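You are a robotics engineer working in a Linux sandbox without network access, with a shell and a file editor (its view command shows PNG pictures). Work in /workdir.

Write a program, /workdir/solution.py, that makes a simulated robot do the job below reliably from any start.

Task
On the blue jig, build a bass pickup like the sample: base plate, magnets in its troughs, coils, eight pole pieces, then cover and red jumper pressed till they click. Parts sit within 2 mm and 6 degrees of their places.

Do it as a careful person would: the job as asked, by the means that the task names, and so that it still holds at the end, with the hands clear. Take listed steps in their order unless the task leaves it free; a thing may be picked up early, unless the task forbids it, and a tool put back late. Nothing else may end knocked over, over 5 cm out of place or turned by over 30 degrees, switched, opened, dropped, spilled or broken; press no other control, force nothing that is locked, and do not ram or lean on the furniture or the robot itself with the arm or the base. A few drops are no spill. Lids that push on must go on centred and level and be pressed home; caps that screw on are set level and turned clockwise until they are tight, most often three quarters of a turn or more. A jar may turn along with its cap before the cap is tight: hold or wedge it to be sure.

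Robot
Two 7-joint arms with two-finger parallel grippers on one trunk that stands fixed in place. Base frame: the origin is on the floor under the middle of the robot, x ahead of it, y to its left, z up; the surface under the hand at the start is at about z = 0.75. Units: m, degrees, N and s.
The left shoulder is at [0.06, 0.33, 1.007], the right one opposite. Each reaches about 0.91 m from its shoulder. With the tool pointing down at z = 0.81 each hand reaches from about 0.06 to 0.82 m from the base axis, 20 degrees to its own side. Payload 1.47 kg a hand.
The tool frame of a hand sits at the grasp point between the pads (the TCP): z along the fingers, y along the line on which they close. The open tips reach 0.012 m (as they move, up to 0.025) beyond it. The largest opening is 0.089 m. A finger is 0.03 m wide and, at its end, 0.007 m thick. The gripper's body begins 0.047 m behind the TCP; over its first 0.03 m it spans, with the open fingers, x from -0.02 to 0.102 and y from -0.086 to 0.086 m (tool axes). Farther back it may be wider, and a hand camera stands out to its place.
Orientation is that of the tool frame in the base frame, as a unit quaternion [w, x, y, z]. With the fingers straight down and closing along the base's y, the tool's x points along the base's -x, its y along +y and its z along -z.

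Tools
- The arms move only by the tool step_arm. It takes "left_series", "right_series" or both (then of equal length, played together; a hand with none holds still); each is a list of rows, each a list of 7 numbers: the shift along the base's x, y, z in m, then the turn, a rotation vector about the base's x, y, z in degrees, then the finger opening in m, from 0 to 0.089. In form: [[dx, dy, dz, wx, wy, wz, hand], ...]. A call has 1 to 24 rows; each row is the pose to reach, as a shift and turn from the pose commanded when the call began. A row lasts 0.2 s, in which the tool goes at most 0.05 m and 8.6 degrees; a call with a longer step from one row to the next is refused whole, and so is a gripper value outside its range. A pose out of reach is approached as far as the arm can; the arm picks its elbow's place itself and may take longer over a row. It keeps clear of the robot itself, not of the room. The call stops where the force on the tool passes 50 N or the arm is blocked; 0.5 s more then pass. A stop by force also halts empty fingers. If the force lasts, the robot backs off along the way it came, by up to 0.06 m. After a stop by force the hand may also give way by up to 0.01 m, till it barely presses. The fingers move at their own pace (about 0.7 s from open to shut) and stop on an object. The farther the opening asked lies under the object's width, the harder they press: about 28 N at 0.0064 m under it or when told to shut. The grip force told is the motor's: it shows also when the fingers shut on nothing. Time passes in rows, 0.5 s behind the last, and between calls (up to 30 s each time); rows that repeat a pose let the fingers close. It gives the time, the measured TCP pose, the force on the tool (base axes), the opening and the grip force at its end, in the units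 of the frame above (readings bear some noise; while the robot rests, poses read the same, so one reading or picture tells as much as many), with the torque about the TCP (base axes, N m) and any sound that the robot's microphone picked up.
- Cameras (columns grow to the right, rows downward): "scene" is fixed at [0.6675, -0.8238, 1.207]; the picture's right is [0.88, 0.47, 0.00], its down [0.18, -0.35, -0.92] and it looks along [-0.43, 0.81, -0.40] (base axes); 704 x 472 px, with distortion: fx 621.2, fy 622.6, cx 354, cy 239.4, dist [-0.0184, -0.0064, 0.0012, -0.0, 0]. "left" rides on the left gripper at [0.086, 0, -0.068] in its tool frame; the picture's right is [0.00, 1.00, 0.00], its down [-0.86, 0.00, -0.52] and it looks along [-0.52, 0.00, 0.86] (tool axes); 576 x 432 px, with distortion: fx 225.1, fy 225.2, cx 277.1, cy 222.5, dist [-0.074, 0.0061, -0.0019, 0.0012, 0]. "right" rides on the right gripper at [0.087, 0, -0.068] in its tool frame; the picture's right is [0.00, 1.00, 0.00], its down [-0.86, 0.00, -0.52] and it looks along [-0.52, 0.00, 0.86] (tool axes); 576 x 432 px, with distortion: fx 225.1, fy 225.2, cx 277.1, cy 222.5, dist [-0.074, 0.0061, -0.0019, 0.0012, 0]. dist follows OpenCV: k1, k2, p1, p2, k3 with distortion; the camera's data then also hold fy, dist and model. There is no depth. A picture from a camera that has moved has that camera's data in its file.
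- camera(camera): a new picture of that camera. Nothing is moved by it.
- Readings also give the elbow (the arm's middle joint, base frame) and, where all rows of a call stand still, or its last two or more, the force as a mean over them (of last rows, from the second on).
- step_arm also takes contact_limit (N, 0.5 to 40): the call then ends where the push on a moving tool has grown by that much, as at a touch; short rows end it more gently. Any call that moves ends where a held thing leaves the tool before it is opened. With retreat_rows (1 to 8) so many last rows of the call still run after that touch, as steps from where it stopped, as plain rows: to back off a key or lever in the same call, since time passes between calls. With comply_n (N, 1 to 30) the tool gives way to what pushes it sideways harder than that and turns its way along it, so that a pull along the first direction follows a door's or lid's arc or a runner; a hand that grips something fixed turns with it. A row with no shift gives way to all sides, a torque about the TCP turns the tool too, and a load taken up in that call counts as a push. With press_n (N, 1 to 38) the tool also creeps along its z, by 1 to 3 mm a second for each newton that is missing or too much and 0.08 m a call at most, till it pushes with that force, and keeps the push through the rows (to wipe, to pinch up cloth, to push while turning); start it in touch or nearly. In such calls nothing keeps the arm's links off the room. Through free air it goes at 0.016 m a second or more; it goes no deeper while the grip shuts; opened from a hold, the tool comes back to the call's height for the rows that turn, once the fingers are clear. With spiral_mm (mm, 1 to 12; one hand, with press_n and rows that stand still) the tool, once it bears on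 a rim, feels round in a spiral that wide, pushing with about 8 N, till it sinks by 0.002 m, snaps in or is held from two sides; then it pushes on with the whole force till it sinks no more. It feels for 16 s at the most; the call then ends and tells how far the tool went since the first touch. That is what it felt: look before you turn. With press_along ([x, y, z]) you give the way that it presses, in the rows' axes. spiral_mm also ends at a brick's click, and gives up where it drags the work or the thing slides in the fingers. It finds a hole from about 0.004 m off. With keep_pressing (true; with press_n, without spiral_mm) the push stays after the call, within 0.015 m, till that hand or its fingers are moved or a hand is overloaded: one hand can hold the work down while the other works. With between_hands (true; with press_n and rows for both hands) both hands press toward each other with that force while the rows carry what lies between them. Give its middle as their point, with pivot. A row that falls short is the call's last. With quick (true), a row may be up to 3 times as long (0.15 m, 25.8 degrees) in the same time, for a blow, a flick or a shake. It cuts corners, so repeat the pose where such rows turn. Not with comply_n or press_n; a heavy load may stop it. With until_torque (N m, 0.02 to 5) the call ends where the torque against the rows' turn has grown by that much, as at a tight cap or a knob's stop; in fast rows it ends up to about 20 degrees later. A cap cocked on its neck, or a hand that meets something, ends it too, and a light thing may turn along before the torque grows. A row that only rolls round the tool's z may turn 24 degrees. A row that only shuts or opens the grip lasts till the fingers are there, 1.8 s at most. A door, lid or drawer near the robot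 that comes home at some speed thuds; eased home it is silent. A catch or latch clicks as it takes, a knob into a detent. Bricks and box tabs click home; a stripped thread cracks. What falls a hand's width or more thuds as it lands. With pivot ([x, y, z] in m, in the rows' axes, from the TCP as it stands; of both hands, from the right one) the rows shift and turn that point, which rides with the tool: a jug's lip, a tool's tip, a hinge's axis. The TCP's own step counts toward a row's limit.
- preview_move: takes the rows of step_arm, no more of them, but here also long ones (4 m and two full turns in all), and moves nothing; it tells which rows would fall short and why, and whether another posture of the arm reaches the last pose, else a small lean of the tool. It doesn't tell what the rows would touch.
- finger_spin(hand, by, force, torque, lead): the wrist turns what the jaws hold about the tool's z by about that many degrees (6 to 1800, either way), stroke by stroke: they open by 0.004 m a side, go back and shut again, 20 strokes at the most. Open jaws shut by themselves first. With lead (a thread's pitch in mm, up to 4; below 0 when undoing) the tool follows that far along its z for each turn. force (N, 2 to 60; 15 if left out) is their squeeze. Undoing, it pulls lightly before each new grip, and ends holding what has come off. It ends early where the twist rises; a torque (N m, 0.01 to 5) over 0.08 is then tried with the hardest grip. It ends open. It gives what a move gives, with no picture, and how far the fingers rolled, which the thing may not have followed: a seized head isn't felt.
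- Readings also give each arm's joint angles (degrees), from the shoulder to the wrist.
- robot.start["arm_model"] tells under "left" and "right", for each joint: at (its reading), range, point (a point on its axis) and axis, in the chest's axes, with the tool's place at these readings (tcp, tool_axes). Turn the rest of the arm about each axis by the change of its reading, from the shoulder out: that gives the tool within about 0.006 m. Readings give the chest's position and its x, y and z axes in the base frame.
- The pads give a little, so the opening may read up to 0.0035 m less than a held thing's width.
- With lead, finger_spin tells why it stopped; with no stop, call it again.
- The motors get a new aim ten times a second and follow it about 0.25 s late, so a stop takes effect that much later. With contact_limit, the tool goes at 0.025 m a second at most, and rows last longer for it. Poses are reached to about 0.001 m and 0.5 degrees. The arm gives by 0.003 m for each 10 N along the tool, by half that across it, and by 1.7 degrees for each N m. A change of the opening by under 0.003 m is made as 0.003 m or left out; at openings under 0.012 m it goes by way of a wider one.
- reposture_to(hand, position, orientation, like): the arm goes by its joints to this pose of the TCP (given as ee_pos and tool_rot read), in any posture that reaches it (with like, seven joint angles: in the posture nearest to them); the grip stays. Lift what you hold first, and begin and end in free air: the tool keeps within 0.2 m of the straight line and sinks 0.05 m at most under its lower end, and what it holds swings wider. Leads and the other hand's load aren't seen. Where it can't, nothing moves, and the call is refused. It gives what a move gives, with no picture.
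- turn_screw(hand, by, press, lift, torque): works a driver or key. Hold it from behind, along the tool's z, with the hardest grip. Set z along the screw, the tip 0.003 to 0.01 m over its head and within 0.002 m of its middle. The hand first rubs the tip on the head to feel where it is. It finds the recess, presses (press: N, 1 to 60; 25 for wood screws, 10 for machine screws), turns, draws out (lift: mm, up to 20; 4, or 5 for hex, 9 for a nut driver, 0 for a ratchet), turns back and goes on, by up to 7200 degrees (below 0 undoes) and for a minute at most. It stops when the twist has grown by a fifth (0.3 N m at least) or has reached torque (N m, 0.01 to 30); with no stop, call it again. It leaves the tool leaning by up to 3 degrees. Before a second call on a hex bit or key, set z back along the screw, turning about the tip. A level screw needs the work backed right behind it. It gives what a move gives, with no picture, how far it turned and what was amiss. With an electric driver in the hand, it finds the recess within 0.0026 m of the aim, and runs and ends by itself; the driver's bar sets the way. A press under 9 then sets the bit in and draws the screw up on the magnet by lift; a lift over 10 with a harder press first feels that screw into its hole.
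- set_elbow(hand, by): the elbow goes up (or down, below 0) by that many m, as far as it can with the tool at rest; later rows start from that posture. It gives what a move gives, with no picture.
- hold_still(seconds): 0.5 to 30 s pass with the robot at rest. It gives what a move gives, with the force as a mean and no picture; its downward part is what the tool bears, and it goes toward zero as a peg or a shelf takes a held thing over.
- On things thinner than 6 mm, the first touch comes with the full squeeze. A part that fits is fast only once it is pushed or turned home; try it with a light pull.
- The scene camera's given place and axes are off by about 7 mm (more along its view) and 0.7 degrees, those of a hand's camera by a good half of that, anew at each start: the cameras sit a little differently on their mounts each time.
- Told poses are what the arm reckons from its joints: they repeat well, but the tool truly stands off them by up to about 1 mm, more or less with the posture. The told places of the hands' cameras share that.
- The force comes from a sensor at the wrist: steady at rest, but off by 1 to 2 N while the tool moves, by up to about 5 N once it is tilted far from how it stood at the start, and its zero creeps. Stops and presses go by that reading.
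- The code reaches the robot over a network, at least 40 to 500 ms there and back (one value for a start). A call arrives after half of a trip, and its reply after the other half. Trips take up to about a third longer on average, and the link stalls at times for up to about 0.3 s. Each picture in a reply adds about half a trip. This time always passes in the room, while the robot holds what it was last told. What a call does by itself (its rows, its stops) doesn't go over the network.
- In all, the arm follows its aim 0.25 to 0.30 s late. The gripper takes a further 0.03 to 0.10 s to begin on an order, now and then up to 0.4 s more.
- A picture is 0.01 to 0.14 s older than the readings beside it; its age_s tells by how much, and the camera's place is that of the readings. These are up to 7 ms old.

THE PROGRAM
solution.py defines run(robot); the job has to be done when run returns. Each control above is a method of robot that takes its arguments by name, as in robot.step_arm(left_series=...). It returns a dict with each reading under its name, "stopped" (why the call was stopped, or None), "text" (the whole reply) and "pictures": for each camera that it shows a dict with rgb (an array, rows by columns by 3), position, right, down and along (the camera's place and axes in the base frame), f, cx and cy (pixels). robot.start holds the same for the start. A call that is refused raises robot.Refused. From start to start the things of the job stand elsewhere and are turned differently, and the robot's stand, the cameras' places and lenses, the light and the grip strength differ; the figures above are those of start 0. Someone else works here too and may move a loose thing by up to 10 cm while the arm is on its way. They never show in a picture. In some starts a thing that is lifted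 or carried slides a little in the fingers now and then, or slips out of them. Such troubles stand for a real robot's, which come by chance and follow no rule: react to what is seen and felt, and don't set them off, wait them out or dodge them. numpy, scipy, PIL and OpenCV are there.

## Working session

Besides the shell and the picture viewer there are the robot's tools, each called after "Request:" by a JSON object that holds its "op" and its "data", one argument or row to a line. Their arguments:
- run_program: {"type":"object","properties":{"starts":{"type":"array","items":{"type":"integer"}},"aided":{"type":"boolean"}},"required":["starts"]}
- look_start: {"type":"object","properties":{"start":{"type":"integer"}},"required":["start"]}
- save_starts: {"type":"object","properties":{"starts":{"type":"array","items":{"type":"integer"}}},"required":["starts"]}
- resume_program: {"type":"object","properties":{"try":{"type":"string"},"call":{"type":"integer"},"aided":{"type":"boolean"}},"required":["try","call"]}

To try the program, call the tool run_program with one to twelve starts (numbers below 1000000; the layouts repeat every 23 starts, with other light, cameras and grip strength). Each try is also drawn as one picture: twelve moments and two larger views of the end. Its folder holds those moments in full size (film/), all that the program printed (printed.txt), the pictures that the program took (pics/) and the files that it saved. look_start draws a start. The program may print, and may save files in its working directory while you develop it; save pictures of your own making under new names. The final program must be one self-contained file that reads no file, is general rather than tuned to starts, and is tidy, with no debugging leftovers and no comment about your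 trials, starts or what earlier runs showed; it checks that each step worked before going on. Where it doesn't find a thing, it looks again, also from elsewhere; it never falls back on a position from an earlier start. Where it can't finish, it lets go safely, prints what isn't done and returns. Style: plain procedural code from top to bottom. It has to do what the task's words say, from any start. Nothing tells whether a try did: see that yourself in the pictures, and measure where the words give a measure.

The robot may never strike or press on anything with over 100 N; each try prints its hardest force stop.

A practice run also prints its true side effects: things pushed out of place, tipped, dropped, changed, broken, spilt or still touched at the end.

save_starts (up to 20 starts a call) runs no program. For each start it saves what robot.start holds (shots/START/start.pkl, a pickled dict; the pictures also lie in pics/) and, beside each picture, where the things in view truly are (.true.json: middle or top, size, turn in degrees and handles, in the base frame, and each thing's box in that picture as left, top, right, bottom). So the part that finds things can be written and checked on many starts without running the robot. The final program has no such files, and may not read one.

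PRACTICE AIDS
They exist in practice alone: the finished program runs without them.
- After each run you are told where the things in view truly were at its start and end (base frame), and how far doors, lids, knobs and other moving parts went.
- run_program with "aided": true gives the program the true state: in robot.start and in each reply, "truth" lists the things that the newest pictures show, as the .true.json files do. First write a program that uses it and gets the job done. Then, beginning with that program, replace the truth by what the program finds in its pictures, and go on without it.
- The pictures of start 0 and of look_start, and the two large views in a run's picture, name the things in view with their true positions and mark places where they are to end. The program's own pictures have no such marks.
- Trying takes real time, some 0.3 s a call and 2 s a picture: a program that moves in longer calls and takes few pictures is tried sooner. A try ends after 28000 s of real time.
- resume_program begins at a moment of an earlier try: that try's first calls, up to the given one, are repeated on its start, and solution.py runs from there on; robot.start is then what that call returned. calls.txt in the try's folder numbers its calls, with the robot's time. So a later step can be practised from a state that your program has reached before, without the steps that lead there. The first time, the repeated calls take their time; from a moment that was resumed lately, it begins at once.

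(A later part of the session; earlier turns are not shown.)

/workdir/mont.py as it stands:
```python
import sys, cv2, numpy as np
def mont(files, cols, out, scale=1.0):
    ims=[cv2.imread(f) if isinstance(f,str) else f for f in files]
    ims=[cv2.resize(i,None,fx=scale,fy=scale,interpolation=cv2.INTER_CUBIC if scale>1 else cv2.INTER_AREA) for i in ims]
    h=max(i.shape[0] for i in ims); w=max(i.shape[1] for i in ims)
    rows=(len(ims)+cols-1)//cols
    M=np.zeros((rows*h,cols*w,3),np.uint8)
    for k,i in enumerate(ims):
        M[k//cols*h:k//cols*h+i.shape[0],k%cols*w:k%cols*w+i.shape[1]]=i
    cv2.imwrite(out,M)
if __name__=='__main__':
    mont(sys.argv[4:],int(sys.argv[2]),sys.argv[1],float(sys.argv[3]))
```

```bash
cd /workdir && cat src/g_act.py src/h_main.py dev.py
```

```text
# ---------------------------------------------------------------- picking up, setting down and seating

def settle(hand, goal):
    """Goes to a pose close by and takes out what the arm misses it by."""
    move(hand, goal, rest=2)
    for _ in range(2):
        miss = goal[:3, 3] - measured(hand)[:3, 3]
        if 0.45 * MM < norm(miss[:2]) < 0.003:
            move(hand, shifted(state["aim"][hand], 0.6 * miss), rest=1)


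def lower(hand, height, limit=4):
    """Feels straight down to a height of the TCP. Returns how far above it the hand ended."""
    start = state["aim"][hand]
    drop = measured(hand)[2, 3] - height
    depths = np.r_[np.arange(0, drop - 0.007, 0.004)[1:], np.arange(max(drop - 0.007, MM), drop, MM), drop]
    play(hand, [shifted(start, -UP * depth) for depth in depths], contact_limit=limit)
    return measured(hand)[2, 3] - height


def press(hand, force, poses=None):
    """Pushes down with a force, standing still or moving through some poses."""
    return play(hand, poses or [state["aim"][hand]] * 10, press_n=force, press_along=[0, 0, -1])


def latched():
    """Whether the last sound of a catch was its click, and not its coming loose."""
    return max(state["heard"].rfind("snap"), state["heard"].rfind("click")) > state["heard"].rfind("pop")


def press_home(hand, forces):
    """Pushes harder and harder until a catch clicks or the hand sinks away, then eases off."""
    height = measured(hand)[2, 3]
    for force in forces:
        if latched() or measured(hand)[2, 3] < height - 0.005 or press(hand, force):
            break
    press(hand, 2)


def wiggle(hand, goal, reach):
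    """Slides a held part to and fro round its place under a light push, so that it drops in."""
    path = [(0, 0), (1, 0), (-1, 0), (-1, 0.45), (1, 0.45), (1, -0.45), (-1, -0.45), (0, 0)]
    centre = shifted(goal, UP * (state["aim"][hand][2, 3] - goal[2, 3]))
    along = np.cross(centre[:3, 1], UP)
    stops = [shifted(centre, reach * (x * along + y * centre[:3, 1])) for x, y in path]
    poses = [pose for start, end in zip(stops, stops[1:]) for pose in rows_between(hand, start, end, 0.51 * reach)]
    press(hand, 4, stops[:1] * 2 + poses + stops[-1:] * 2)


def holding(hand, width):
    return finger_gap(hand) > max(width - 0.004, 0.0008)


def let_go(hand, width):
    set_fingers(hand, max(width + 0.0035, 0.0125))
    rise(hand, 0.022)


def pick(plan, part, pose):
    """Takes a part after a last look at it. Returns the tool's pose on the part, or None if the hand does not have it."""
    hand, width, flat = plan["hand"], plan["width"], slant(pose) < 1
    hover = drawn_in(hand, shifted(pose @ plan["take"], UP * (part["size"][2] + (0.022 if part is PLATE else 0.009))))
    stopped = travel(hand, hover, plan["gap"])
    if twisted(hand):
        stopped = travel(hand, hover, plan["gap"])
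    if stopped:
        return None
    tilt = 0.01 if flat else 0.5
    seen, share = fit(part["outline"], [take_view(hand)], pose, (1.5, 1.5, 0.2, tilt, tilt, 0.01 if part["round"] else 1.5), (5, 3, 2, 2))
    if share < (0.15 if part is LYING_POLE else 0.45) or apart(seen, pose) > 0.005:
        return None
    goal = seen @ plan["take"]
    move(hand, drawn_in(hand, shifted(goal, UP * (hover[2, 3] - goal[2, 3] - 0.004))))
    if flat and not part["round"] and width > 0.005 and (part is PLATE or pose[2, 3] < TABLE + 0.003):
        above_touch = lowest(goal, plan["gap"]) - seen[2, 3]
        if lower(hand, goal[2, 3] - above_touch - 0.004, limit=3) > 0.0068:
            return None
        goal[2, 3] = measured(hand)[2, 3] + above_touch
        move(hand, shifted(state["aim"][hand], UP * (above_touch + 0.0002)))
    elif lower(hand, goal[2, 3]) > 0.002:
        return None
    set_fingers(hand, 0.0)
    miss = inverse(goal) @ measured(hand)
    if not holding(hand, width) or (plan["put"] is None and finger_gap(hand) > width + 0.003):
        return None
    if rise(hand, 0.012) or not holding(hand, width):
        return None
    return plan["grip"] @ frame(miss[0, 3], 0, miss[2, 3], pitch=turn_between(np.eye(4), miss)[1])


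def set_down(hand, put, width):
    """Carries a part to a free spot and leaves it there."""
    if not cross(hand, drawn_in(hand, shifted(put, UP * 0.012)), below=0.004 if width > 0.005 else 0.025):
        move(hand, shifted(put, UP * 0.008))
        lower(hand, put[2, 3] - 0.003, limit=3)
    let_go(hand, width)


def sight_jig(view, landmarks, blockers):
    """Where a view shows the jig, moved as far as the landmarks on it have shifted."""
    jig, _ = fit(JIG["outline"], [view], state["jig"][view["hand"]], (1.5, 1.5, 0.4, 0.15, 0.15, 0.4), (4, 3, 2), blockers)
    return jig if landmarks is None else fit(landmarks, [view], jig, (0.7, 0.7, 0.01, 0.01, 0.01, 0.5), (4, 3, 2), blockers)[0]


def line_up(job, hand, grip):
    """Looks at the held part and at its place in one picture. Returns the tool's pose for that place."""
    part, view = job["part"], take_view(hand)
    expected, turn = view["tool"] @ inverse(grip), 0.02 if part["round"] else 1
    held, share = fit(part["outline"], [view], expected, (2, 0.5, 0.4 if part["round"] else 1.2, 0.3 * turn, 3 * turn, 0.6 * turn))
    if norm(turn_between(expected, held)) < 1.5 and abs(held[2, 3] - expected[2, 3]) < 0.0016:
        held, share = fit(part["outline"], [view], expected, (0.7, 0.4, 0.3, 0.1 * turn, 0.15 * turn, 0.4 * turn), (4, 3, 2))
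    held = held if share > 0.4 else expected
    jig = sight_jig(view, job["landmarks"], [body(part, held, 0.002)])
    return level(jig, jig[2, 3]) @ job["place"] @ inverse(held) @ view["tool"]


def seat(job, hand, grip):
    """Brings a held part over its place and feels it in. Returns whether it went down.

    Where the fingertips let it enter only a little, it is first set on the edge, to feel it drop from there.
    """
    width, entry = job["part"]["size"][1], job["entry"]
    goal = state["jig"][hand] @ job["place"] @ grip
    if cross(hand, drawn_in(hand, shifted(goal, UP * job["hover"])), below=job["floor"]):
        return False
    state["heard"] = ""
    for reach in (0.0016, 0.0024, 0.0034):
        goal = line_up(job, hand, grip)
        if apart(goal, measured(hand)) > 0.003 or norm(turn_between(measured(hand), goal)) > 1.5:
            move(hand, shifted(goal, UP * job["hover"]), rest=2)
            goal = line_up(job, hand, grip)
        bottom = goal[2, 3] + max(0, state["jig"][hand][2, 3] + JIG_TOP + job["clear"] - lowest(goal, width - 0.002))
        edge_height = goal[2, 3] + entry
        aside = state["jig"][hand][:3, 1] * np.sign(job["place"][1, 3]) * 0.002 * (edge_height - bottom < 0.0035)
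        settle(hand, shifted(goal, UP * (entry + 0.0025) + aside))
        centre = shifted(state["aim"][hand], -aside)
        lower(hand, bottom - 0.002)
        enough = measured(hand)[2, 3] - 0.0007 if aside.any() else bottom + min(0.45 * (edge_height - bottom), 0.004 if job["clicks"] else 0.003)
        if holding(hand, width) and measured(hand)[2, 3] > enough:
            wiggle(hand, centre, reach)
        if not holding(hand, width):
            return False
        if measured(hand)[2, 3] < enough:
            if job["clicks"]:
                press_home(hand, (10, 14, 18, 22, 26))
            return True
        move(hand, shifted(state["aim"][hand], UP * (goal[2, 3] + job["hover"] - state["aim"][hand][2, 3])), step=0.01, rest=2)
    return False


def push_home(job, hand):
    """Presses a part that sits in its place with the fingertips: the cover on both ends, the jumper on its top."""
    part = job["part"]
    gap, yaws = (0.07, (90, 270)) if part is COVER else (0.0, (0, 180))
    top = apply(state["jig"][hand] @ job["place"], [job.get("offset", 0.0), 0, part["size"][2]])
    for tilt in (0, 4, 8, 12):
        for yaw in np.add(yaws, heading((state["jig"][hand] @ job["place"])[:3, 0])):
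            tool = hand_frame(top, yaw, tilt) @ frame(z=-tip_length(gap))
            if awkwardness(hand, tool) is not None and not travel(hand, shifted(tool, UP * 0.012), gap):
                if lower(hand, tool[2, 3] - 0.004) > 0.001:
                    press_home(hand, (14, 20, 26, 32, 37))
                return rise(hand, 0.022)
    return None


def views_of_jig(hand, landmarks=None):
    """Two views of the work, their cameras' places corrected by where they show it."""
    jig = state["jig"][hand]
    return [{**view, "told": jig @ inverse(sight_jig(view, landmarks, ())) @ view["told"]}
            for view in look_at(hand, apply(jig, [0, 0, 0.02]))]


def sighted(part, place, views):
    """A part's pose on the jig if the views show it lying level in its place, else None."""
    expected, turn = state["jig"][views[0]["hand"]] @ place, 0.01 if part["round"] else 2
    pose, share = fit(part["outline"], views, expected, (2, 2, 2, turn / 2, turn, turn), (5, 3, 2, 2))
    miss = inverse(expected) @ pose
    roll, pitch, yaw = np.abs(turn_between(np.eye(4), miss))
    lift = miss[2, 3] + np.radians([pitch, roll]) @ part["size"][:2] / 2
    good = share > 0.4 and norm(miss[:2, 3]) < 0.003 and yaw < 3 and -0.003 < lift < (0.005 if part is MAGNET else 0.0036)
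    return place @ level(miss, 0) if good else None


def placed(job, hand):
    """Checks a part that the hand has just left. Returns its pose on the jig, or None if it is not in its place."""
    part, place = job["part"], job["place"]
    if part is POLE:
        mouth = apply(state["jig"][hand] @ place, (circle(1.5) + 15 * UP) * MM)
        return place if mean_at([take_view(hand)], mouth, lambda view: colours(view)[..., 2]) > 50 else None
    return sighted(part, place, views_of_jig(hand))


def note_fitted(part, place):
    """Enters a part among the things that stay where they are."""
    pose = state["bench"] @ place
    state["fixtures"].append((part, pose, place[2, 3] + part["size"][2]))
    if part is PLATE:
        state["fixtures"] += [(PIN, pose @ frame(x, y), place[2, 3] + 0.012) for x, y in COIL_PINS + [TERMINAL[:2]]]


def install(job):
    """Finds a part, moves it until a hand can take it well, and puts it in its place. Returns its pose on the jig, or None."""
    kinds, hint = job["kinds"], None
    job["part"] = kinds[0]
    job["grips"] = final_grips(job)
    state["failed"] = []
    for _ in range(9):
        found = locate(kinds, hint)
        if found is None:
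            return None
        part, pose = found
        plan, hint = choose(job, part, pose), pose[:3, 3]
        if plan is None:
            return None
        hand, width = plan["hand"], plan["width"]
        grip = pick(plan, part, pose)
        if grip is None:
            state["failed"].append((hand, pose @ plan["take"]))
            let_go(hand, plan["gap"] - 0.0035)
            continue
        if plan["put"] is not None:
            set_down(hand, plan["put"], width)
        elif seat(job, hand, grip):
            let_go(hand, width)
            place = placed(job, hand)
            if place is not None and job["clicks"] and not latched():
                push_home(job, hand)
                place = placed(job, hand) if latched() else None
            if place is not None:
                note_fitted(part, place)
                return place
            hint = (state["bench"] @ job["place"])[:3, 3]
            continue
        elif holding(hand, width):
            aside = best_put(job, part, plan, state["aim"][hand], free_spots(part, hint))
            set_down(hand, pose @ plan["take"] if aside is None else aside[1], width)
        hint = level(measured(hand) @ inverse(grip))[:3, 3]
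    return None


# ---------------------------------------------------------------- the job

def begin(robot):
    start = robot.start
    state.update(robot=robot, reading=start, heard="", busy=None, fixtures=[], jig={})
    state["left"] = ["base plate", "magnets", "coils", "pole pieces", "cover", "red jumper"]
    state["shoulder"] = {hand: np.add(start["chest position"], start["arm_model"][hand]["point"][0]) for hand in HANDS}
    state["aim"] = {hand: measured(hand) for hand in HANDS}
    state["gap"] = {hand: OPEN for hand in HANDS}
    state["mount"] = {hand: np.eye(4) for hand in HANDS}
    state["gain"] = {hand: np.ones(3, np.float32) for hand in HANDS}
    state["heights"] = np.full(plan_grid(frame(), *BENCH, CELL).shape[:2], CLUTTER)


def prepare():
    """Finds the jig, calibrates both hands on it and looks over the bench. Returns whether that worked."""
    jig = state["bench"] = find_jig()
    if jig is None:
        return False
    for hand in HANDS:
        park(hand)
    for hand in HANDS:
        state["jig"][hand], share = calibrate(hand, jig)
    survey()
    state["fixtures"] = [(PIN, jig @ frame(side * 0.056, -side * 0.013), 0.025) for side in (-1, 1)]
    for _, pose in search(SAMPLE, state["survey"], jig, *BENCH, least=0.3)[:1]:
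        state["fixtures"] += [(SAMPLE, pose @ frame(along), 0.035) for along in (-0.02, 0.02)]
    return True


def step(kinds, place, landmarks, floor, entry, clear=0.0, hover=None, clicks=False, **more):
    """One part to be fitted. Heights in mm: the fingertips hold it `floor` above its underside and stay `clear` above the jig;
    it begins to engage `entry` above its place."""
    return {"kinds": kinds, "place": place, "landmarks": landmarks, "floor": floor * MM, "entry": entry * MM, "clear": clear * MM,
            "hover": (hover or entry + 4) * MM, "clicks": clicks, **more}


def build():
    """Fits the parts in their order, and strikes each step off the list of those left."""
    left = state["left"]
    plate = install(step([PLATE], frame(z=JIG_TOP), None, floor=0, entry=8))
    if plate is None:
        return
    left.remove("base plate")

    landmarks = carried(plate, PLATE["outline"])
    for y in (11.25, -11.25):
        if install(step([MAGNET], plate @ frame(0, y * MM, 2 * MM), landmarks, floor=1.6, entry=2, clear=4, hover=13)) is None:
            return
    left.remove("magnets")

    coils = []
    for y, floor, clear in ((11.5, 2, 7), (-11.5, 9.3, 20)):
        coils.append(install(step([COIL], plate @ frame(0, y * MM, 7 * MM), landmarks, floor=floor, entry=5, clear=clear, hover=16)))
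        if coils[-1] is None:
            return
    left.remove("coils")

    for coil in coils:
        for k, (x, _) in enumerate(BORES):
            marks = np.vstack([rim(box(45, 10.5), 13, WHITER), *(rim(circle(5.1, *bore), 13, -WHITER) for bore in BORES[k:])])
            if install(step([POLE, LYING_POLE], coil @ frame(x * MM), carried(coil, marks), floor=8, entry=13, clear=20, hover=21)) is None:
                return
    left.remove("pole pieces")

    views = views_of_jig(state["busy"])
    coils = [coil if (seen := sighted(COIL, coil, views)) is None else seen for coil in coils]
    if install(step([COVER], level((coils[0] + coils[1]) / 2, JIG_TOP + 4 * MM), None, floor=5, entry=16, clear=4, hover=25, clicks=True)) is None:
        return
    left.remove("cover")

    if install(step([JUMPER, LYING_JUMPER], plate @ frame(*TERMINAL), landmarks, floor=5, entry=9, clear=4, hover=22, clicks=True, offset=0.008)) is None:
        return
    left.remove("red jumper")


def clear_away():
    """Sets down what a hand may still hold and takes both hands away from the work."""
    for hand in sorted(HANDS, key=lambda hand: hand != state["busy"]):
        if state["gap"][hand] == 0 and holding(hand, 0):
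            lower(hand, TABLE + 0.012, limit=3)
            let_go(hand, finger_gap(hand))
        park(hand)


def run(robot):
    begin(robot)
    try:
        if prepare():
            build()
    except robot.Refused as refusal:
        print("The robot refused a move:", refusal)
    clear_away()
    print("Not done: " + ", ".join(state["left"]) + "." if state["left"] else "The pickup is built.")


import pickle, time, traceback, sys, os
RESUME = None
LOG = {"views": [], "truth": [], "fits": [], "snaps": []}
TRACE = []; CALLS = [0]; DONE = []; SEEN = set()
_run = run
class _Counting:
    def __init__(self, robot): self._robot = robot; self.start = robot.start; self.Refused = robot.Refused
    def __getattr__(self, name):
        inner = getattr(self._robot, name)
        def call(*a, **k):
            CALLS[0] += 1
            return inner(*a, **k)
        return call
def _p(pose, ref=None):
    if pose is None: return "None"
    if ref is not None: pose = inverse(ref) @ pose
    return "[%.1f %.1f %.1f|%.1f %.1f %.1f]" % (*(pose[:3, 3] * 1000), *turn_between(np.eye(4), pose))
def _say(*a): TRACE.append(" ".join(map(str, ("%4.0f v%d" % (state["reading"]["time"], len(LOG["views"]) - 1), *a))))
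def take_view(hand):
    reply = state["robot"].camera(camera=hand)
    view = make_view(hand, reply["pictures"][hand], measured(hand), finger_gap(hand))
    view["n"] = len(LOG["views"]); view["time"] = state["reading"]["time"]; view["tag"] = traceback.extract_stack()[-2].name
    LOG["views"].append(view); LOG["truth"].append(reply.get("truth"))
    return view
def _wrap(name, after):
    inner = globals()[name]
    def outer(*a, **k):
        r = inner(*a, **k)
        after(r, *a, **k)
        return r
    globals()[name] = outer
def _fit(r, outline, views, pose, *a, **k):
    who = traceback.extract_stack()[-3].name
    LOG["fits"].append((who, [v.get("n") for v in views], outline.astype(np.float32), pose, r[0], r[1]))
    if who not in ("refine", "find_jig", "<genexpr>"): _say("  fit", who, len(outline), _p(r[0], pose), "%.2f" % r[1])
def _play(r, hand, poses, **k):
    R = state["reading"]; J = R[hand + "_joint angles"]
    extra = [l for l in R["text"].splitlines() if any(w in l.lower() for w in ("heard", "spiral", "felt", "short", "press")) and not l.startswith("stopped")]
    why = str(r)
    if "as much as was asked" in why: why = "touch"
    if (r and why != "touch") or extra or k.get("press_n", 0) > 24: _say("  PLAY", hand, k or "", why[:90], "at", np.round(measured(hand)[:3, 3] * 1000, 1), "F", np.round(R[hand + "_force"], 1), " / ".join(extra)[:260])
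    key = (str(r)[-30:], tuple(k), bool(extra))
    if key not in SEEN: SEEN.add(key); LOG.setdefault("texts", []).append((list(R), R["text"]))
    LOG.setdefault("joints", []).append((R["time"], hand, J, R[hand + "_ee_pos"]))
def _choose(r, job, part, pose):
    if r is None: return _say("PLAN none")
    _say("PLAN", r["hand"], "direct" if r["put"] is None else "raise" if r.get("raises") else "fetch", "tilt %.0f" % np.degrees(np.arcsin(r["grip"][2, 0])),
         "skew %.0f" % (wrap(2 * (heading(r["take"][:3, 1]) - heading(r["grip"][:3, 1]))) / 2), "pin" * bool(r["width"] < 0.005), "clash", clash(pose @ r["take"], r["width"], r["gap"], pose[2, 3]),
         "" if r["put"] is None else np.round(apply(inverse(state["bench"]), r["put"][:3, 3]) * 1000))
def _plain(): return {k: v for k, v in state.items() if k not in ("robot", "reading", "heard", "survey")}
PARTS_BY_NAME = {k: v for k, v in globals().items() if isinstance(v, dict) and "shades" in v}
def _snap():
    s = _plain(); s["fixtures"] = [([k for k, v in PARTS_BY_NAME.items() if v is p][0], a, b) for p, a, b in s["fixtures"]]
    LOG["snaps"].append({"call": CALLS[0], "state": pickle.dumps(s), "survey": [v["n"] for v in state["survey"]], "done": list(DONE), "reading": {k: v for k, v in state["reading"].items() if k != "pictures"}})
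    _say("SNAP", len(LOG["snaps"]) - 1, "call", CALLS[0])
_wrap("fit", _fit); _wrap("play", _play); _wrap("choose", _choose)
_wrap("refine", lambda r, part, views, pose: _say("  refine", part["name"], _p(r[0]), "%.2f" % r[1]))
_wrap("inspect", lambda r, kinds, point, *a: _say("inspect", kinds[0]["name"], np.round(point * 1000), "None" if r is None else ("lying " if "upright" in r[0] else "") + _p(r[1])))
_wrap("survey", lambda r, **k: _say("SURVEY", k))
_wrap("pick", lambda r, plan, part, pose: _say("pick", r is not None, _p(r, plan["grip"]), "gap %.1f" % (finger_gap(plan["hand"]) * 1000), "F", np.round(state["reading"][plan["hand"] + "_force"], 1)))
_wrap("lower", lambda r, hand, height, **k: _say("  lower left %.2f" % (r * 1000), "touch" if state["reading"]["stopped"] else "", "z %.2f" % (measured(hand)[2, 3] * 1000), "F", np.round(state["reading"][hand + "_force"], 1)))
_wrap("settle", lambda r, hand, goal: _say("  settle", _p(measured(hand), goal)) if norm(measured(hand)[:2, 3] - goal[:2, 3]) > 0.0003 else None)
_wrap("wiggle", lambda r, hand, goal, reach: _say("  wiggle", reach, "z %.2f" % (measured(hand)[2, 3] * 1000), _p(measured(hand), goal)))
_wrap("line_up", lambda r, job, hand, grip: _say("  goal z %.2f" % (r[2, 3] * 1000), _p(r, state["jig"][hand] @ job["place"] @ grip)))
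_wrap("untwist", lambda r, hand: _say("UNTWIST", hand, [int(j) for j in [q for q in LOG["joints"] if q[1] == hand][-1][2]], [int(j) for j in state["reading"][hand + "_joint angles"]]))
_wrap("seat", lambda r, *a: _say("seat", r))
_wrap("placed", lambda r, job, hand: _say("PLACED", job["part"]["name"], _p(r, job["place"])))
_install, _prepare = install, prepare
SKIP = []
def install(job):
    if SKIP: return SKIP.pop(0)
    r = _install(job)
    if r is not None: DONE.append(r); _snap()
    return r
def prepare():
    if RESUME is None:
        r = _prepare()
        if r: _snap()
        return r
    return True
def _resume(robot):
    old = pickle.load(open("/workdir/runs/%s/log.pkl" % RESUME[0], "rb")); snap = old["snaps"][RESUME[1]]
    state.update(pickle.loads(snap["state"])); state.update(robot=robot, reading=snap["reading"], heard="", left=["base plate", "magnets", "coils", "pole pieces", "cover", "red jumper"])
    state["fixtures"] = [(PARTS_BY_NAME[p], a, b) for p, a, b in state["fixtures"]]
    state["survey"] = []
    for n in snap["survey"]:
        v = old["views"][n]; v["rgb"] = cv2.imdecode(v["rgb"], 1); v["n"] = len(LOG["views"])
        LOG["views"].append(v); LOG["truth"].append(old["truth"][n]); state["survey"].append(v)
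    SKIP.extend(snap["done"]); DONE.extend(snap["done"]); CALLS[0] = snap["call"]
def run(robot):
    t0 = time.time(); c0 = time.process_time()
    if RESUME: globals()["begin"] = _resume
    try:
        _run(_Counting(robot))
    except Exception:
        print(traceback.format_exc())
    try:
        LOG["end"] = robot.camera(camera="scene").get("truth")
    except Exception: pass
    LOG["state"] = _plain()
    for v in LOG["views"]: v["rgb"] = cv2.imencode(".png", v["rgb"])[1]
    pickle.dump(LOG, open("log.pkl", "wb"))
    with open("trace.txt", "w") as f: f.write("\n".join(TRACE) + "\n")
    print("real", round(time.time() - t0), "cpu", round(time.process_time() - c0), "views", len(LOG["views"]))
```

```bash
cd /workdir && ls runs | tail -30 && ls runs/018_start5 && cat lib.py st.py tr.sh sv.py ed.py && nproc && free -g
```

```text
012_start0
013_start0
013_start11
014_start0
014_start11
014_start2
014_start9
015_start0
016_start0
016_start11
016_start15
016_start17
016_start2
016_start9
017_start0
018_start0
018_start11
018_start15
018_start17
018_start2
018_start22
018_start4
018_start5
018_start6
018_start9
019_start0
019_start11
019_start15
019_start22
019_start9
calls.txt
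film
film.png
log.pkl
pics
printed.txt
solution.py
trace.txt
"""dev helpers: exec the src parts into this module's globals"""
import glob, pickle, json, os, sys, time
PARTS = sorted(glob.glob('/workdir/src/*.py'))
for _p in PARTS:
    exec(compile(open(_p).read(), _p, 'exec'), globals())
from mont import mont
def survey_dir(k):
    for r in ('009','010','011'):
        d=f'/workdir/runs/{r}_start{k}'
        if os.path.exists(d+'/log.pkl'): return d
def load(d):
    if isinstance(d,int): d=survey_dir(d)
    L=pickle.load(open(d+'/log.pkl','rb'))
    for v in L['views']:
        if v['rgb'].ndim<3: v['rgb']=cv2.imdecode(v['rgb'],1)
    state.clear(); state.update(L['state'])
    return L
def truths(L, last=True):
    """merge: list of dicts"""
    out=[]
    for T in (L['truth'][::-1] if last else L['truth']):
        for t in T or []:
            pass
    return out
def save(name,img):
    cv2.imwrite('/workdir/v/'+name+'.png', np.clip(img,0,255).astype(np.uint8)[...,::-1] if img.ndim==3 else np.clip(img,0,255).astype(np.uint8))
def all_truth(L):
    """things over all pictures of a log, latest position wins for unique names"""
    out=[]
    for T in L['truth']:
        for t in T or []:
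            same=[o for o in out if o['name']==t['name'] and np.linalg.norm(np.subtract(o['centre'],t['centre']))<0.004]
            if not same: out.append(t)
    return out
def jig_grid(jig, a0,a1,b0,b1,cell,z):
    a,b=np.meshgrid(np.arange(a0,a1,cell),np.arange(b1,b0,-cell))
    return apply(jig,np.stack([a,b,np.full_like(a,z)],-1))
def mosaic(views, grid):
    best=np.full(grid.shape[:2],1e9); img=np.zeros(grid.shape,np.float32)
    for v in views:
        im,seen=from_above(v,grid)
        eye=camera_pose(v)[:3,3]
        d=norm(grid-eye); cost=d*d/(eye[2]-grid[...,2])
        ok=seen&(cost<best)
        img[ok]=im[ok]; best[ok]=cost[ok]
    return img,best
def crop(v, point, half=24, scale=4, draw=None):
    px=project(v,np.array([point]))[0]
    M=np.array([[scale,0,scale*(half-px[0])],[0,scale,scale*(half-px[1])]],float)
    im=cv2.warpAffine(np.clip(colours(v),0,255).astype(np.uint8)[...,::-1],M,(2*half*scale,2*half*scale),flags=cv2.INTER_CUBIC)
    for pts,col in draw or []:
        for q in pts:
            q=M@np.r_[q,1]; cv2.circle(im,(int(round(q[0])),int(round(q[1]))),1,col,-1)
    return im
def near_views(views,point,n):
    p=np.array([point]); c=[(norm(camera_pose(v)[:3,3]-p[0]),i) for i,v in enumerate(views) if visible(v,p)[0]]
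    return [views[i] for d,i in sorted(c)[:n]]
def draw_fit(v, outline, pose, im, M, col):
    P=carried(pose,outline); eye=camera_pose(v)[:3,3]
    one,other=(np.sum(P[:,k:k+3]*(eye-P[:,:3]),-1)>0 for k in (9,12))
    keep=(one!=other)&visible(v,P[:,:3])
    for q in project(v,P[keep,:3]):
        q=M@np.r_[q,1]; cv2.circle(im,(int(round(q[0]*8)),int(round(q[1]*8))),7,col,-1,cv2.LINE_AA,3)
def shot(L, n, scale=1.0, centre=(277,222), size=(576,432), fits=True):
    v=L['views'][n]
    if len(centre)==3: centre=project(v,np.array([centre]))[0]
    M=np.array([[scale,0,size[0]/2-scale*centre[0]],[0,scale,size[1]/2-scale*centre[1]]],float)
    im=cv2.warpAffine(v['rgb'][...,::-1].copy(),M,size,flags=cv2.INTER_CUBIC)
    if fits:
        for k,(who,ns,outline,p0,p1,sh) in enumerate([f for f in L.get('fits',[]) if n in f[1] and f[0]!='<genexpr>']):
            draw_fit(v,outline,p1,im,M,[(0,255,0),(255,0,255),(0,255,255)][k%3])
    cv2.putText(im,'%d %s'%(n,v.get('tag','')),(4,14),0,0.5,(255,255,255),1)
    return im
"""st.py RUNPREFIX [part] : seating statistics: per attempt goal offset, height above goal at touch / after wiggle"""
import sys,glob,re
want=sys.argv[2:] 
for d in sorted(glob.glob('runs/%s_start*'%sys.argv[1]),key=lambda s:int(s.split('start')[1])):
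    out={}; part=None; goal=None; cur=''
    for l in open(d+'/trace.txt'):
        w=l.split()[2:]
        if w[0]=='inspect': part=w[1]; goal=None
        elif w[0]=='goal': goal=float(w[2])
        elif w[0]=='lower' and goal: cur+=' %.1f'%(float(w[w.index('z')+1])-goal)
        elif w[0]=='wiggle': cur+='>%.1f'%(float(w[3])-goal)
        elif w[0]=='PLAY' and 'snap' in l: cur+=' S%.1f'%(float(re.search(r'at \[(.*?)\]',l).group(1).split()[2])-goal)
        elif w[0]=='PLAY' and 'left the tool' in l: cur+=' SLIP'
        elif w[0]=='pick' and w[1]=='False': out.setdefault(part,[]).append('x')
        elif w[0]=='seat': out.setdefault(part,[]).append(cur.strip()+('' if w[1]=='True' else '!')); cur=''; goal=None
        elif w[0]=='PLACED' and w[-1]=='None': out[part][-1]+='(rej)'
    print(d.split('start')[1].rjust(3),' | '.join(k[:3]+': '+', '.join(v[:12]) for k,v in out.items() if not want or k[:3] in want)[:400])
#!/bin/sh
# tr.sh RUN [from to] : the main lines of a trace
awk -v a="${2:-0}" -v b="${3:-99999}" '$1>=a && $1<=b' /workdir/runs/$1/trace.txt | grep -E "${4:-PLAN|PLAY|PLACED|seat|pick |SURVEY|inspect|posture}" | grep -v "fit pick" | cut -c1-${5:-150}
"""sv.py RUN cols scale [cx,cy,w,h] [nofit] n n n -> v/a.png"""
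from lib import *
a=sys.argv[1:]; L=load('runs/'+a.pop(0)); cols=int(a.pop(0)); scale=float(a.pop(0))
c=(277,222); size=(int(576*min(scale,1)),int(432*min(scale,1))); fits=True
if ',' in a[0]:
    q=list(map(float,a.pop(0).split(','))); c=q[:-2]; size=(int(q[-2]),int(q[-1]))
if a[0]=='nofit': a.pop(0); fits=False
mont([shot(L,int(n),scale,c,size,fits) for n in a],cols,'v/a.png')
def sub(path, old, new, count=1):
    s=open('/workdir/'+path).read()
    assert old in s, (path, old)
    open('/workdir/'+path,'w').write(s.replace(old,new,count))
def redef(path, name, text):
    """replace a top-level function"""
    import re
    s=open('/workdir/'+path).read()
    m=re.search(r'^def %s\(.*?(?=^\S|\Z)'%name, s, re.S|re.M) 
    m=re.search(r'^def %s\(.*?\n(?=\n\n|\Z)'%name, s, re.S|re.M)
    assert m, name
    open('/workdir/'+path,'w').write(s[:m.start()]+text.strip('\n')+'\n'+s[m.end():] if text.strip() else s[:m.start()]+s[m.end()+2:])
2
               total        used        free      shared  buff/cache   available
Mem:               3           0           3           0           0           3
Swap:              0           0           0
```

View /workdir/start0/pics/000_scene.png

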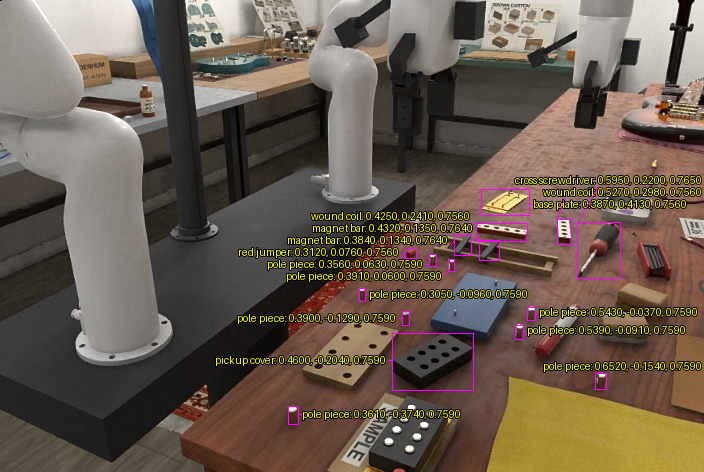

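```bash
cd /workdir && python3 st.py 018; ./tr.sh 018_start5 0 900 "PLAN|PLAY|PLACED|seat|pick |SURVEY|inspect|lower|wiggle|goal" 170 | head -120
```

```text
  0 bas: 0.3 | mag: 2.1>1.7 2.1>1.4 1.9>1.4!, 2.7>2.4 2.8>2.5 2.3>0.2, 2.7>2.3 2.4>1.0 | coi: 4.0>0.2, 5.0>3.4 | pol: 4.6, 5.5, x, 12.5>4.8, 11.7>5.0, 4.7, 5.0, 13.1>4.4, x, x, x, x
  2 bas: 0.2 | mag: 3.0>1.0, 2.9>2.8 2.6>1.3 | coi: 0.5, 5.6>3.9 | pol: 4.5, 4.9, 5.0, 4.5, 3.9, 4.4, 5.2, 4.9 | cov: 16.1>14.2 2.2 S0.8 | red: 3.2 S2.0
  4 bas: SLIP 0.5 | mag: 5.9>5.6 5.1>2.8, x, x, x, SLIP SLIP 3.0>3.0 2.6>2.5 3.2>2.7!, 2.4>0.9 | coi: 6.7>1.7, 5.8>4.6 | pol: 4.6, x, 13.1>5.2, 13.2>4.6, 11.3>5.1, 5.3, 4.5, 12.9>12.9 4.9, 12.4>4.0 | cov: 16.5>2.3 S1.2 | red: 9.3>9.3 9.4>3.4 S2.1
  5 bas: 0.6 | mag: x, x, SLIP SLIP!, x, 2.9>2.9 3.1>1.0, x, x, 3.3>2.6 3.7>2.9 | coi: 5.7>0.5, SLIP!, x, x, x, x, x, x, x
  6 bas: 0.1 | mag: 2.8>3.0 3.0>0.6, x, x, 2.7>0.9 | coi: 0.7, 5.5>3.6 | pol: 4.3, 5.1, 4.2, x, x, 4.5, 4.9, 4.7, 13.8>5.1, 4.9 | cov: 14.4>14.2 2.0 S0.6 | red: 9.3>3.8 S2.4
  9 bas: 0.1 | mag: 3.3>1.2, x, SLIP 2.9>0.6 | coi: 4.7>0.1, 5.2>3.7 | pol: 4.3, 4.4, 5.2, 13.5>4.8, 4.4, 4.3, 13.3>13.0 13.2>4.6, 4.9 | cov: 15.2>13.7 14.6>14.4 2.1 S0.5 | red: 9.0>9.1 9.2>3.4 S2.1
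 11 bas: SLIP 5.5!, -0.0 | mag: 2.5>0.7, SLIP!, x, x, 2.2>0.5 | coi: x, SLIP 1.6, SLIP!, x, x, x, x, x, x, x, x
 15 bas: 0.2 | mag: x, 3.4>3.2 3.2>0.8, x, 2.7>2.3 2.7>0.6 | coi: 5.0>0.0, 6.8>6.7 5.0>3.3 | pol: 13.1>4.1, 13.2>4.8, 4.4, 12.3>4.0, 13.1>4.9, 4.2, 5.6, 12.8>5.1 | cov: 15.9>14.2 16.1>2.4 S0.9 | red: 9.2>9.1 9.2>3.7 S2.4
 17 bas: 0.3 | mag: 2.7>1.1, 2.6>0.6 | coi: 0.0, 5.2>3.4 | pol: 12.7>5.4, 12.8>9.2 12.5>3.9, 4.1, 4.9, 11.8>4.9, 3.9, 13.1>4.8, 12.8>4.3 | cov: 15.4>13.9 2.4 S0.6 | red: 8.9>3.1 S1.8
 22 bas: 0.2 | mag: 3.3>1.0, 3.6>1.2 | coi: 0.7, 5.6>3.9 | pol: 13.3>4.8, 13.0>4.5, 14.1>14.1 14.1>14.0 14.1>4.9, 5.0, 13.9>5.7, 4.6, 4.6, 5.2 | cov: 15.9>2.1 S0.8 | red: 10.2>10.2 10.0>10.0 10.3>4.2!, 4.5>4.4 10.4>4.4 9.7>4.5!, 10.4>10.2 9.2>4.4 10.2>4.5!, 10.5>10.2 10.6>4.5 10.3>4.7!, 10.1>4.5 10.1>4.5 9.8>4.3!, 10.3>10.4 10.1>4.6 10.3>4.8!, 10.4>4.6 9.4>4.6 10.3>4.4!, 10.5>10.5 10.3>10.3 10.5>4.8!
 136 v27 SURVEY {}
 146 v29 inspect base plate [817. 351. 754.] [815.3 350.0 759.7|-4.4 -7.8 -16.5]
 146 v29 PLAN left direct tilt 4 skew 0  clash 36.0 
 155 v30   lower left 0.16  z 783.90 F [-0.2 -0.1  0.1]
 158 v30 pick True [0.5 0.0 -1.4|0.0 0.3 0.0] gap 49.9 F [-0.2  0.  -1.1]
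 163 v31   goal z 791.07 [1.6 0.3 0.3|-0.0 -0.0 0.3]
 167 v31   lower left 2.63 touch z 791.70 F [-0.3 -0.3  0.5]
 167 v31 seat True
 178 v33 PLACED base plate [0.7 -0.7 0.0|0.0 0.0 -0.1]
 183 v35 inspect magnet [723. 217. 762.] [723.1 217.5 762.3|0.0 -0.0 39.8]
 183 v35 PLAN left direct tilt 0 skew 0  clash 0.0 
 191 v36   lower left 0.11  z 789.40 F [-0.4 -0.1  0. ]
 192 v36   PLAY left  stopped in row 3 (left hand): the held thing left the tool; the commanded pose is now the  at [723.3 217.3 791. ] F [-0.4 -0.1  2.9] 
 192 v36 pick False None gap 0.0 F [-0.4 -0.1  2.9]
 202 v38 inspect magnet [723. 217. 762.] [719.4 223.0 762.2|0.0 -0.0 37.7]
 202 v38 PLAN left direct tilt 0 skew 0  clash 0.0 
 212 v39   lower left 0.36  z 789.50 F [-0.1 -0.3  0.2]
 214 v39 pick False None gap 0.0 F [-0.3 -0.7  2.6]
 227 v41 inspect magnet [719. 223. 762.] [716.1 228.8 762.4|0.0 -0.0 36.9]
 227 v41 PLAN left direct tilt 0 skew 0  clash 0.0 
 234 v42   lower left -0.00  z 789.40 F [-0.3 -0.2  0.2]
 237 v42 pick True [0.4 -0.0 -0.1|-0.0 0.0 -0.0] gap 10.0 F [-0.3 -0.2 -0.4]
 243 v42   PLAY left  stopped in row 24 (left hand): the held thing left the tool; the commanded pose is now the at [662.6  70.3 833. ] F [ 0.  -0.3 -0.1] 
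 243 v42 seat False
 250 v44 inspect magnet [663.  71. 750.] [648.4 74.7 771.0|0.0 -0.0 34.5]
 250 v44 PLAN left direct tilt 0 skew 0  clash 0.0 
 258 v45   lower left 0.26  z 798.20 F [-0.1 -0.2  0.4]
 260 v45 pick False None gap 0.0 F [ 0.4 -0.2  2.7]
 270 v47 inspect magnet [648.  75. 771.] [647.0 76.9 770.3|0.0 -0.0 33.3]
 270 v47 PLAN left direct tilt 0 skew 0  clash 0.0 
 280 v48   lower left 0.04  z 797.30 F [-0.1 -0.1  0.1]
 283 v48 pick True [0.0 0.0 -0.0|-0.0 -0.1 -0.0] gap 10.0 F [-0.2 -0.3 -0.2]
 285 v49   goal z 794.38 [-0.7 -0.1 -0.1|-0.0 -0.0 0.0]
 289 v49   lower left 4.58 touch z 797.30 F [-0.1 -0.3  0.6]
 294 v49   wiggle 0.0016 z 797.30 [0.6 -0.6 1.6|0.2 0.0 0.0]
 296 v50   goal z 794.38 [-0.5 -0.1 -0.0|0.0 -0.0 -0.0]
 300 v50   lower left 4.79 touch z 797.50 F [-0.2 -0.2  0.8]
 305 v50   wiggle 0.0024 z 795.40 [0.6 -0.2 3.5|0.0 0.1 -0.2]
 305 v50 seat True
 315 v52 PLACED magnet [0.3 -0.1 0.0|0.0 0.0 0.2]
 321 v54 inspect magnet [691. 252. 762.] [690.7 253.3 762.1|-0.0 -0.0 44.8]
 321 v54 PLAN left direct tilt 0 skew 0  clash 0.0 
 329 v55   lower left 0.45  z 789.50 F [-0.1 -0.5  0.1]
 330 v55 pick False None gap 0.0 F [-0.2 -0.5  2.8]
 341 v57 inspect magnet [691. 253. 762.] [687.7 257.3 762.5|0.0 -0.0 45.0]
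 341 v57 PLAN left direct tilt 0 skew 0  clash 1.0 
 352 v58   lower left -0.30  z 789.20 F [ 0.1 -0.4  0.2]
 354 v58 pick False None gap 0.0 F [-0.7 -0.6  3.3]
 366 v60 inspect magnet [688. 257. 763.] [695.2 250.9 762.3|-0.0 -0.0 45.2]
 366 v60 PLAN left direct tilt 0 skew 0  clash 2.0 
 374 v61   lower left -0.02  z 789.30 F [ 0.  -0.4  0. ]
 376 v61 pick True [0.3 -0.0 0.0|-0.0 -0.2 -0.0] gap 10.0 F [ 0.  -0.2 -0.3]
 384 v62   goal z 794.28 [0.0 -0.5 -0.0|0.0 0.0 0.1]
 390 v62   lower left 4.85 touch z 797.60 F [ 0.2 -0.4  0.7]
 395 v62   wiggle 0.0016 z 796.90 [-0.1 -1.0 1.9|0.3 -0.5 0.1]
 397 v63   goal z 794.00 [-3.7 -0.2 0.3|-0.0 3.0 0.3]
 398 v64   goal z 794.22 [-0.3 -0.5 0.0|-0.0 0.0 0.0]
 402 v64   lower left 5.15 touch z 797.90 F [ 0.1 -0.4  0.5]
 407 v64   wiggle 0.0024 z 797.10 [-0.5 -1.0 1.6|0.2 -0.1 -0.3]
 407 v64 seat True
 417 v66 PLACED magnet [-1.8 0.6 0.0|0.0 0.0 -0.6]
 423 v68 inspect coil [882. 238. 750.] [881.4 238.7 750.3|0.0 0.0 85.8]
 423 v68 PLAN left fetch tilt 48 skew 48  clash 0.0 [-56. -96.  29.]
 441 v69   lower left 3.21 touch z 770.80 F [ 0.  -0.4  1.4]
 446 v69 pick True [-0.0 0.0 0.6|-0.0 -0.0 0.0] gap 21.1 F [ 0.3  0.  -0.2]
 454 v69   lower left 2.73 touch z 779.00 F [ 0.4 -0.6  0.9]
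 470 v71 inspect coil [632. 180. 750.] [638.3 184.6 750.5|0.0 0.0 44.6]
 470 v71 PLAN left direct tilt 0 skew 0  clash 0.0 
 479 v72   lower left 2.94 touch z 774.80 F [-0.2 -0.2  0.7]
 483 v72 pick True [0.3 0.0 0.3|-0.0 -0.1 -0.0] gap 21.1 F [ 0.1 -0.3 -0.8]
 491 v73   goal z 799.05 [0.8 -1.1 0.5|-0.0 0.0 -0.2]
 496 v73   lower left 7.65 touch z 804.70 F [ 0.  -0.3  0.3]
 502 v73   wiggle 0.0016 z 799.50 [0.1 0.5 7.2|0.2 -0.0 0.0]
 502 v73 seat True
 512 v75 PLACED coil [-1.9 1.0 0.0|0.0 0.0 0.6]
 551 v89 SURVEY {'wide': False}
 567 v91 inspect coil [841. 343. 750.] [841.1 342.0 750.1|0.0 0.0 52.2]
 567 v91 PLAN left fetch tilt 34 skew 0  clash 0.0 [-223.  -69.   31.]
 579 v92   lower left 3.22 touch z 778.70 F [ 0.  -0.1  0.8]
 583 v92 pick True [0.4 -0.0 -0.2|0.0 -0.1 0.0] gap 21.1 F [ 0.2 -0.2 -0.8]
 591 v92   lower left 3.09 touch z 780.70 F [ 0.1 -0.2  0.6]
 600 v94 inspect coil [769. 270. 750.] [769.4 270.9 750.0|0.0 -0.0 150.2]
 600 v94 PLAN left direct tilt 0 skew 0  clash 0.0 
 607 v95   lower left 3.21 touch z 774.60 F [ 0.1 -0.4  0.7]
 611 v95 pick True [-1.0 0.0 -0.1|0.0 0.1 0.0] gap 21.1 F [-0.1 -0.2 -0.8]
 614 v95   PLAY left  stopped in row 13 (left hand): the held thing left the tool; the commanded pose is now the at [678.1 128.9 841.5] F [ 0.1  0.1 -0.1] 
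 614 v95 seat False
 621 v97 inspect coil [678. 128. 750.] [704.6 169.8 750.2|0.0 -0.0 126.9]
 621 v97 PLAN left direct tilt 0 skew 0  clash 56.0 
 629 v98   lower left 14.82 touch z 786.40 F [ 0.1 -0.4  0.2]
 629 v98 pick False None gap 29.5 F [ 0.1 -0.4  0.2]
 638 v100 inspect coil [705. 170. 750.] [705.2 169.9 750.5|0.0 0.0 126.8]
 638 v100 PLAN left direct tilt 0 skew 0  clash 36.0 
 649 v101   lower left 14.82 touch z 786.60 F [-0.2 -0.4  0.7]
 649 v101 pick False None gap 29.5 F [-0.2 -0.4  0.7]
 661 v103 inspect coil [705. 170. 750.] [705.3 169.9 750.5|0.0 0.0 126.8]
 661 v103 PLAN left direct tilt 0 skew 0  clash 35.0 
 669 v104   lower left 14.73 touch z 786.60 F [-0.1 -0.5  0.6]
 669 v104 pick False None gap 30.4 F [-0.1 -0.5  0.6]
 679 v106 inspect coil [705. 170. 751.] [704.9 169.9 750.4|0.0 0.0 126.8]
 679 v106 PLAN left direct tilt 0 skew 0  clash 34.0 
 691 v107   lower left 14.80 touch z 786.50 F [-0.4 -0.6  0.6]
 691 v107 pick False None gap 29.5 F [-0.4 -0.6  0.6]
 702 v109 inspect coil [705. 170. 750.] [705.2 169.9 750.6|0.0 0.0 126.8]
 702 v109 PLAN left direct tilt 0 skew 0  clash 36.0 
 711 v110   lower left 14.78 touch z 786.70 F [-0.1 -0.4  0.2]
 711 v110 pick False None gap 29.5 F [-0.1 -0.4  0.2]
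 720 v112 inspect coil [705. 170. 751.] [705.2 169.8 750.6|0.0 0.0 126.8]
 720 v112 PLAN left direct tilt 0 skew 0  clash 34.0 
 731 v113   lower left 14.74 touch z 786.60 F [-0.1 -0.3  0.5]
 731 v113 pick False None gap 30.0 F [-0.1 -0.3  0.5]
 743 v115 inspect coil [705. 170. 751.] [705.1 169.9 750.5|0.0 0.0 126.8]
 743 v115 PLAN left fetch tilt 34 skew 0  clash 43.0 [ -57. -146.   31.]
 752 v116   lower left 15.05 touch z 790.90 F [ 0.1 -0.6  0.9]
 752 v116 pick False None gap 29.5 F [ 0.1 -0.6  0.9]
```

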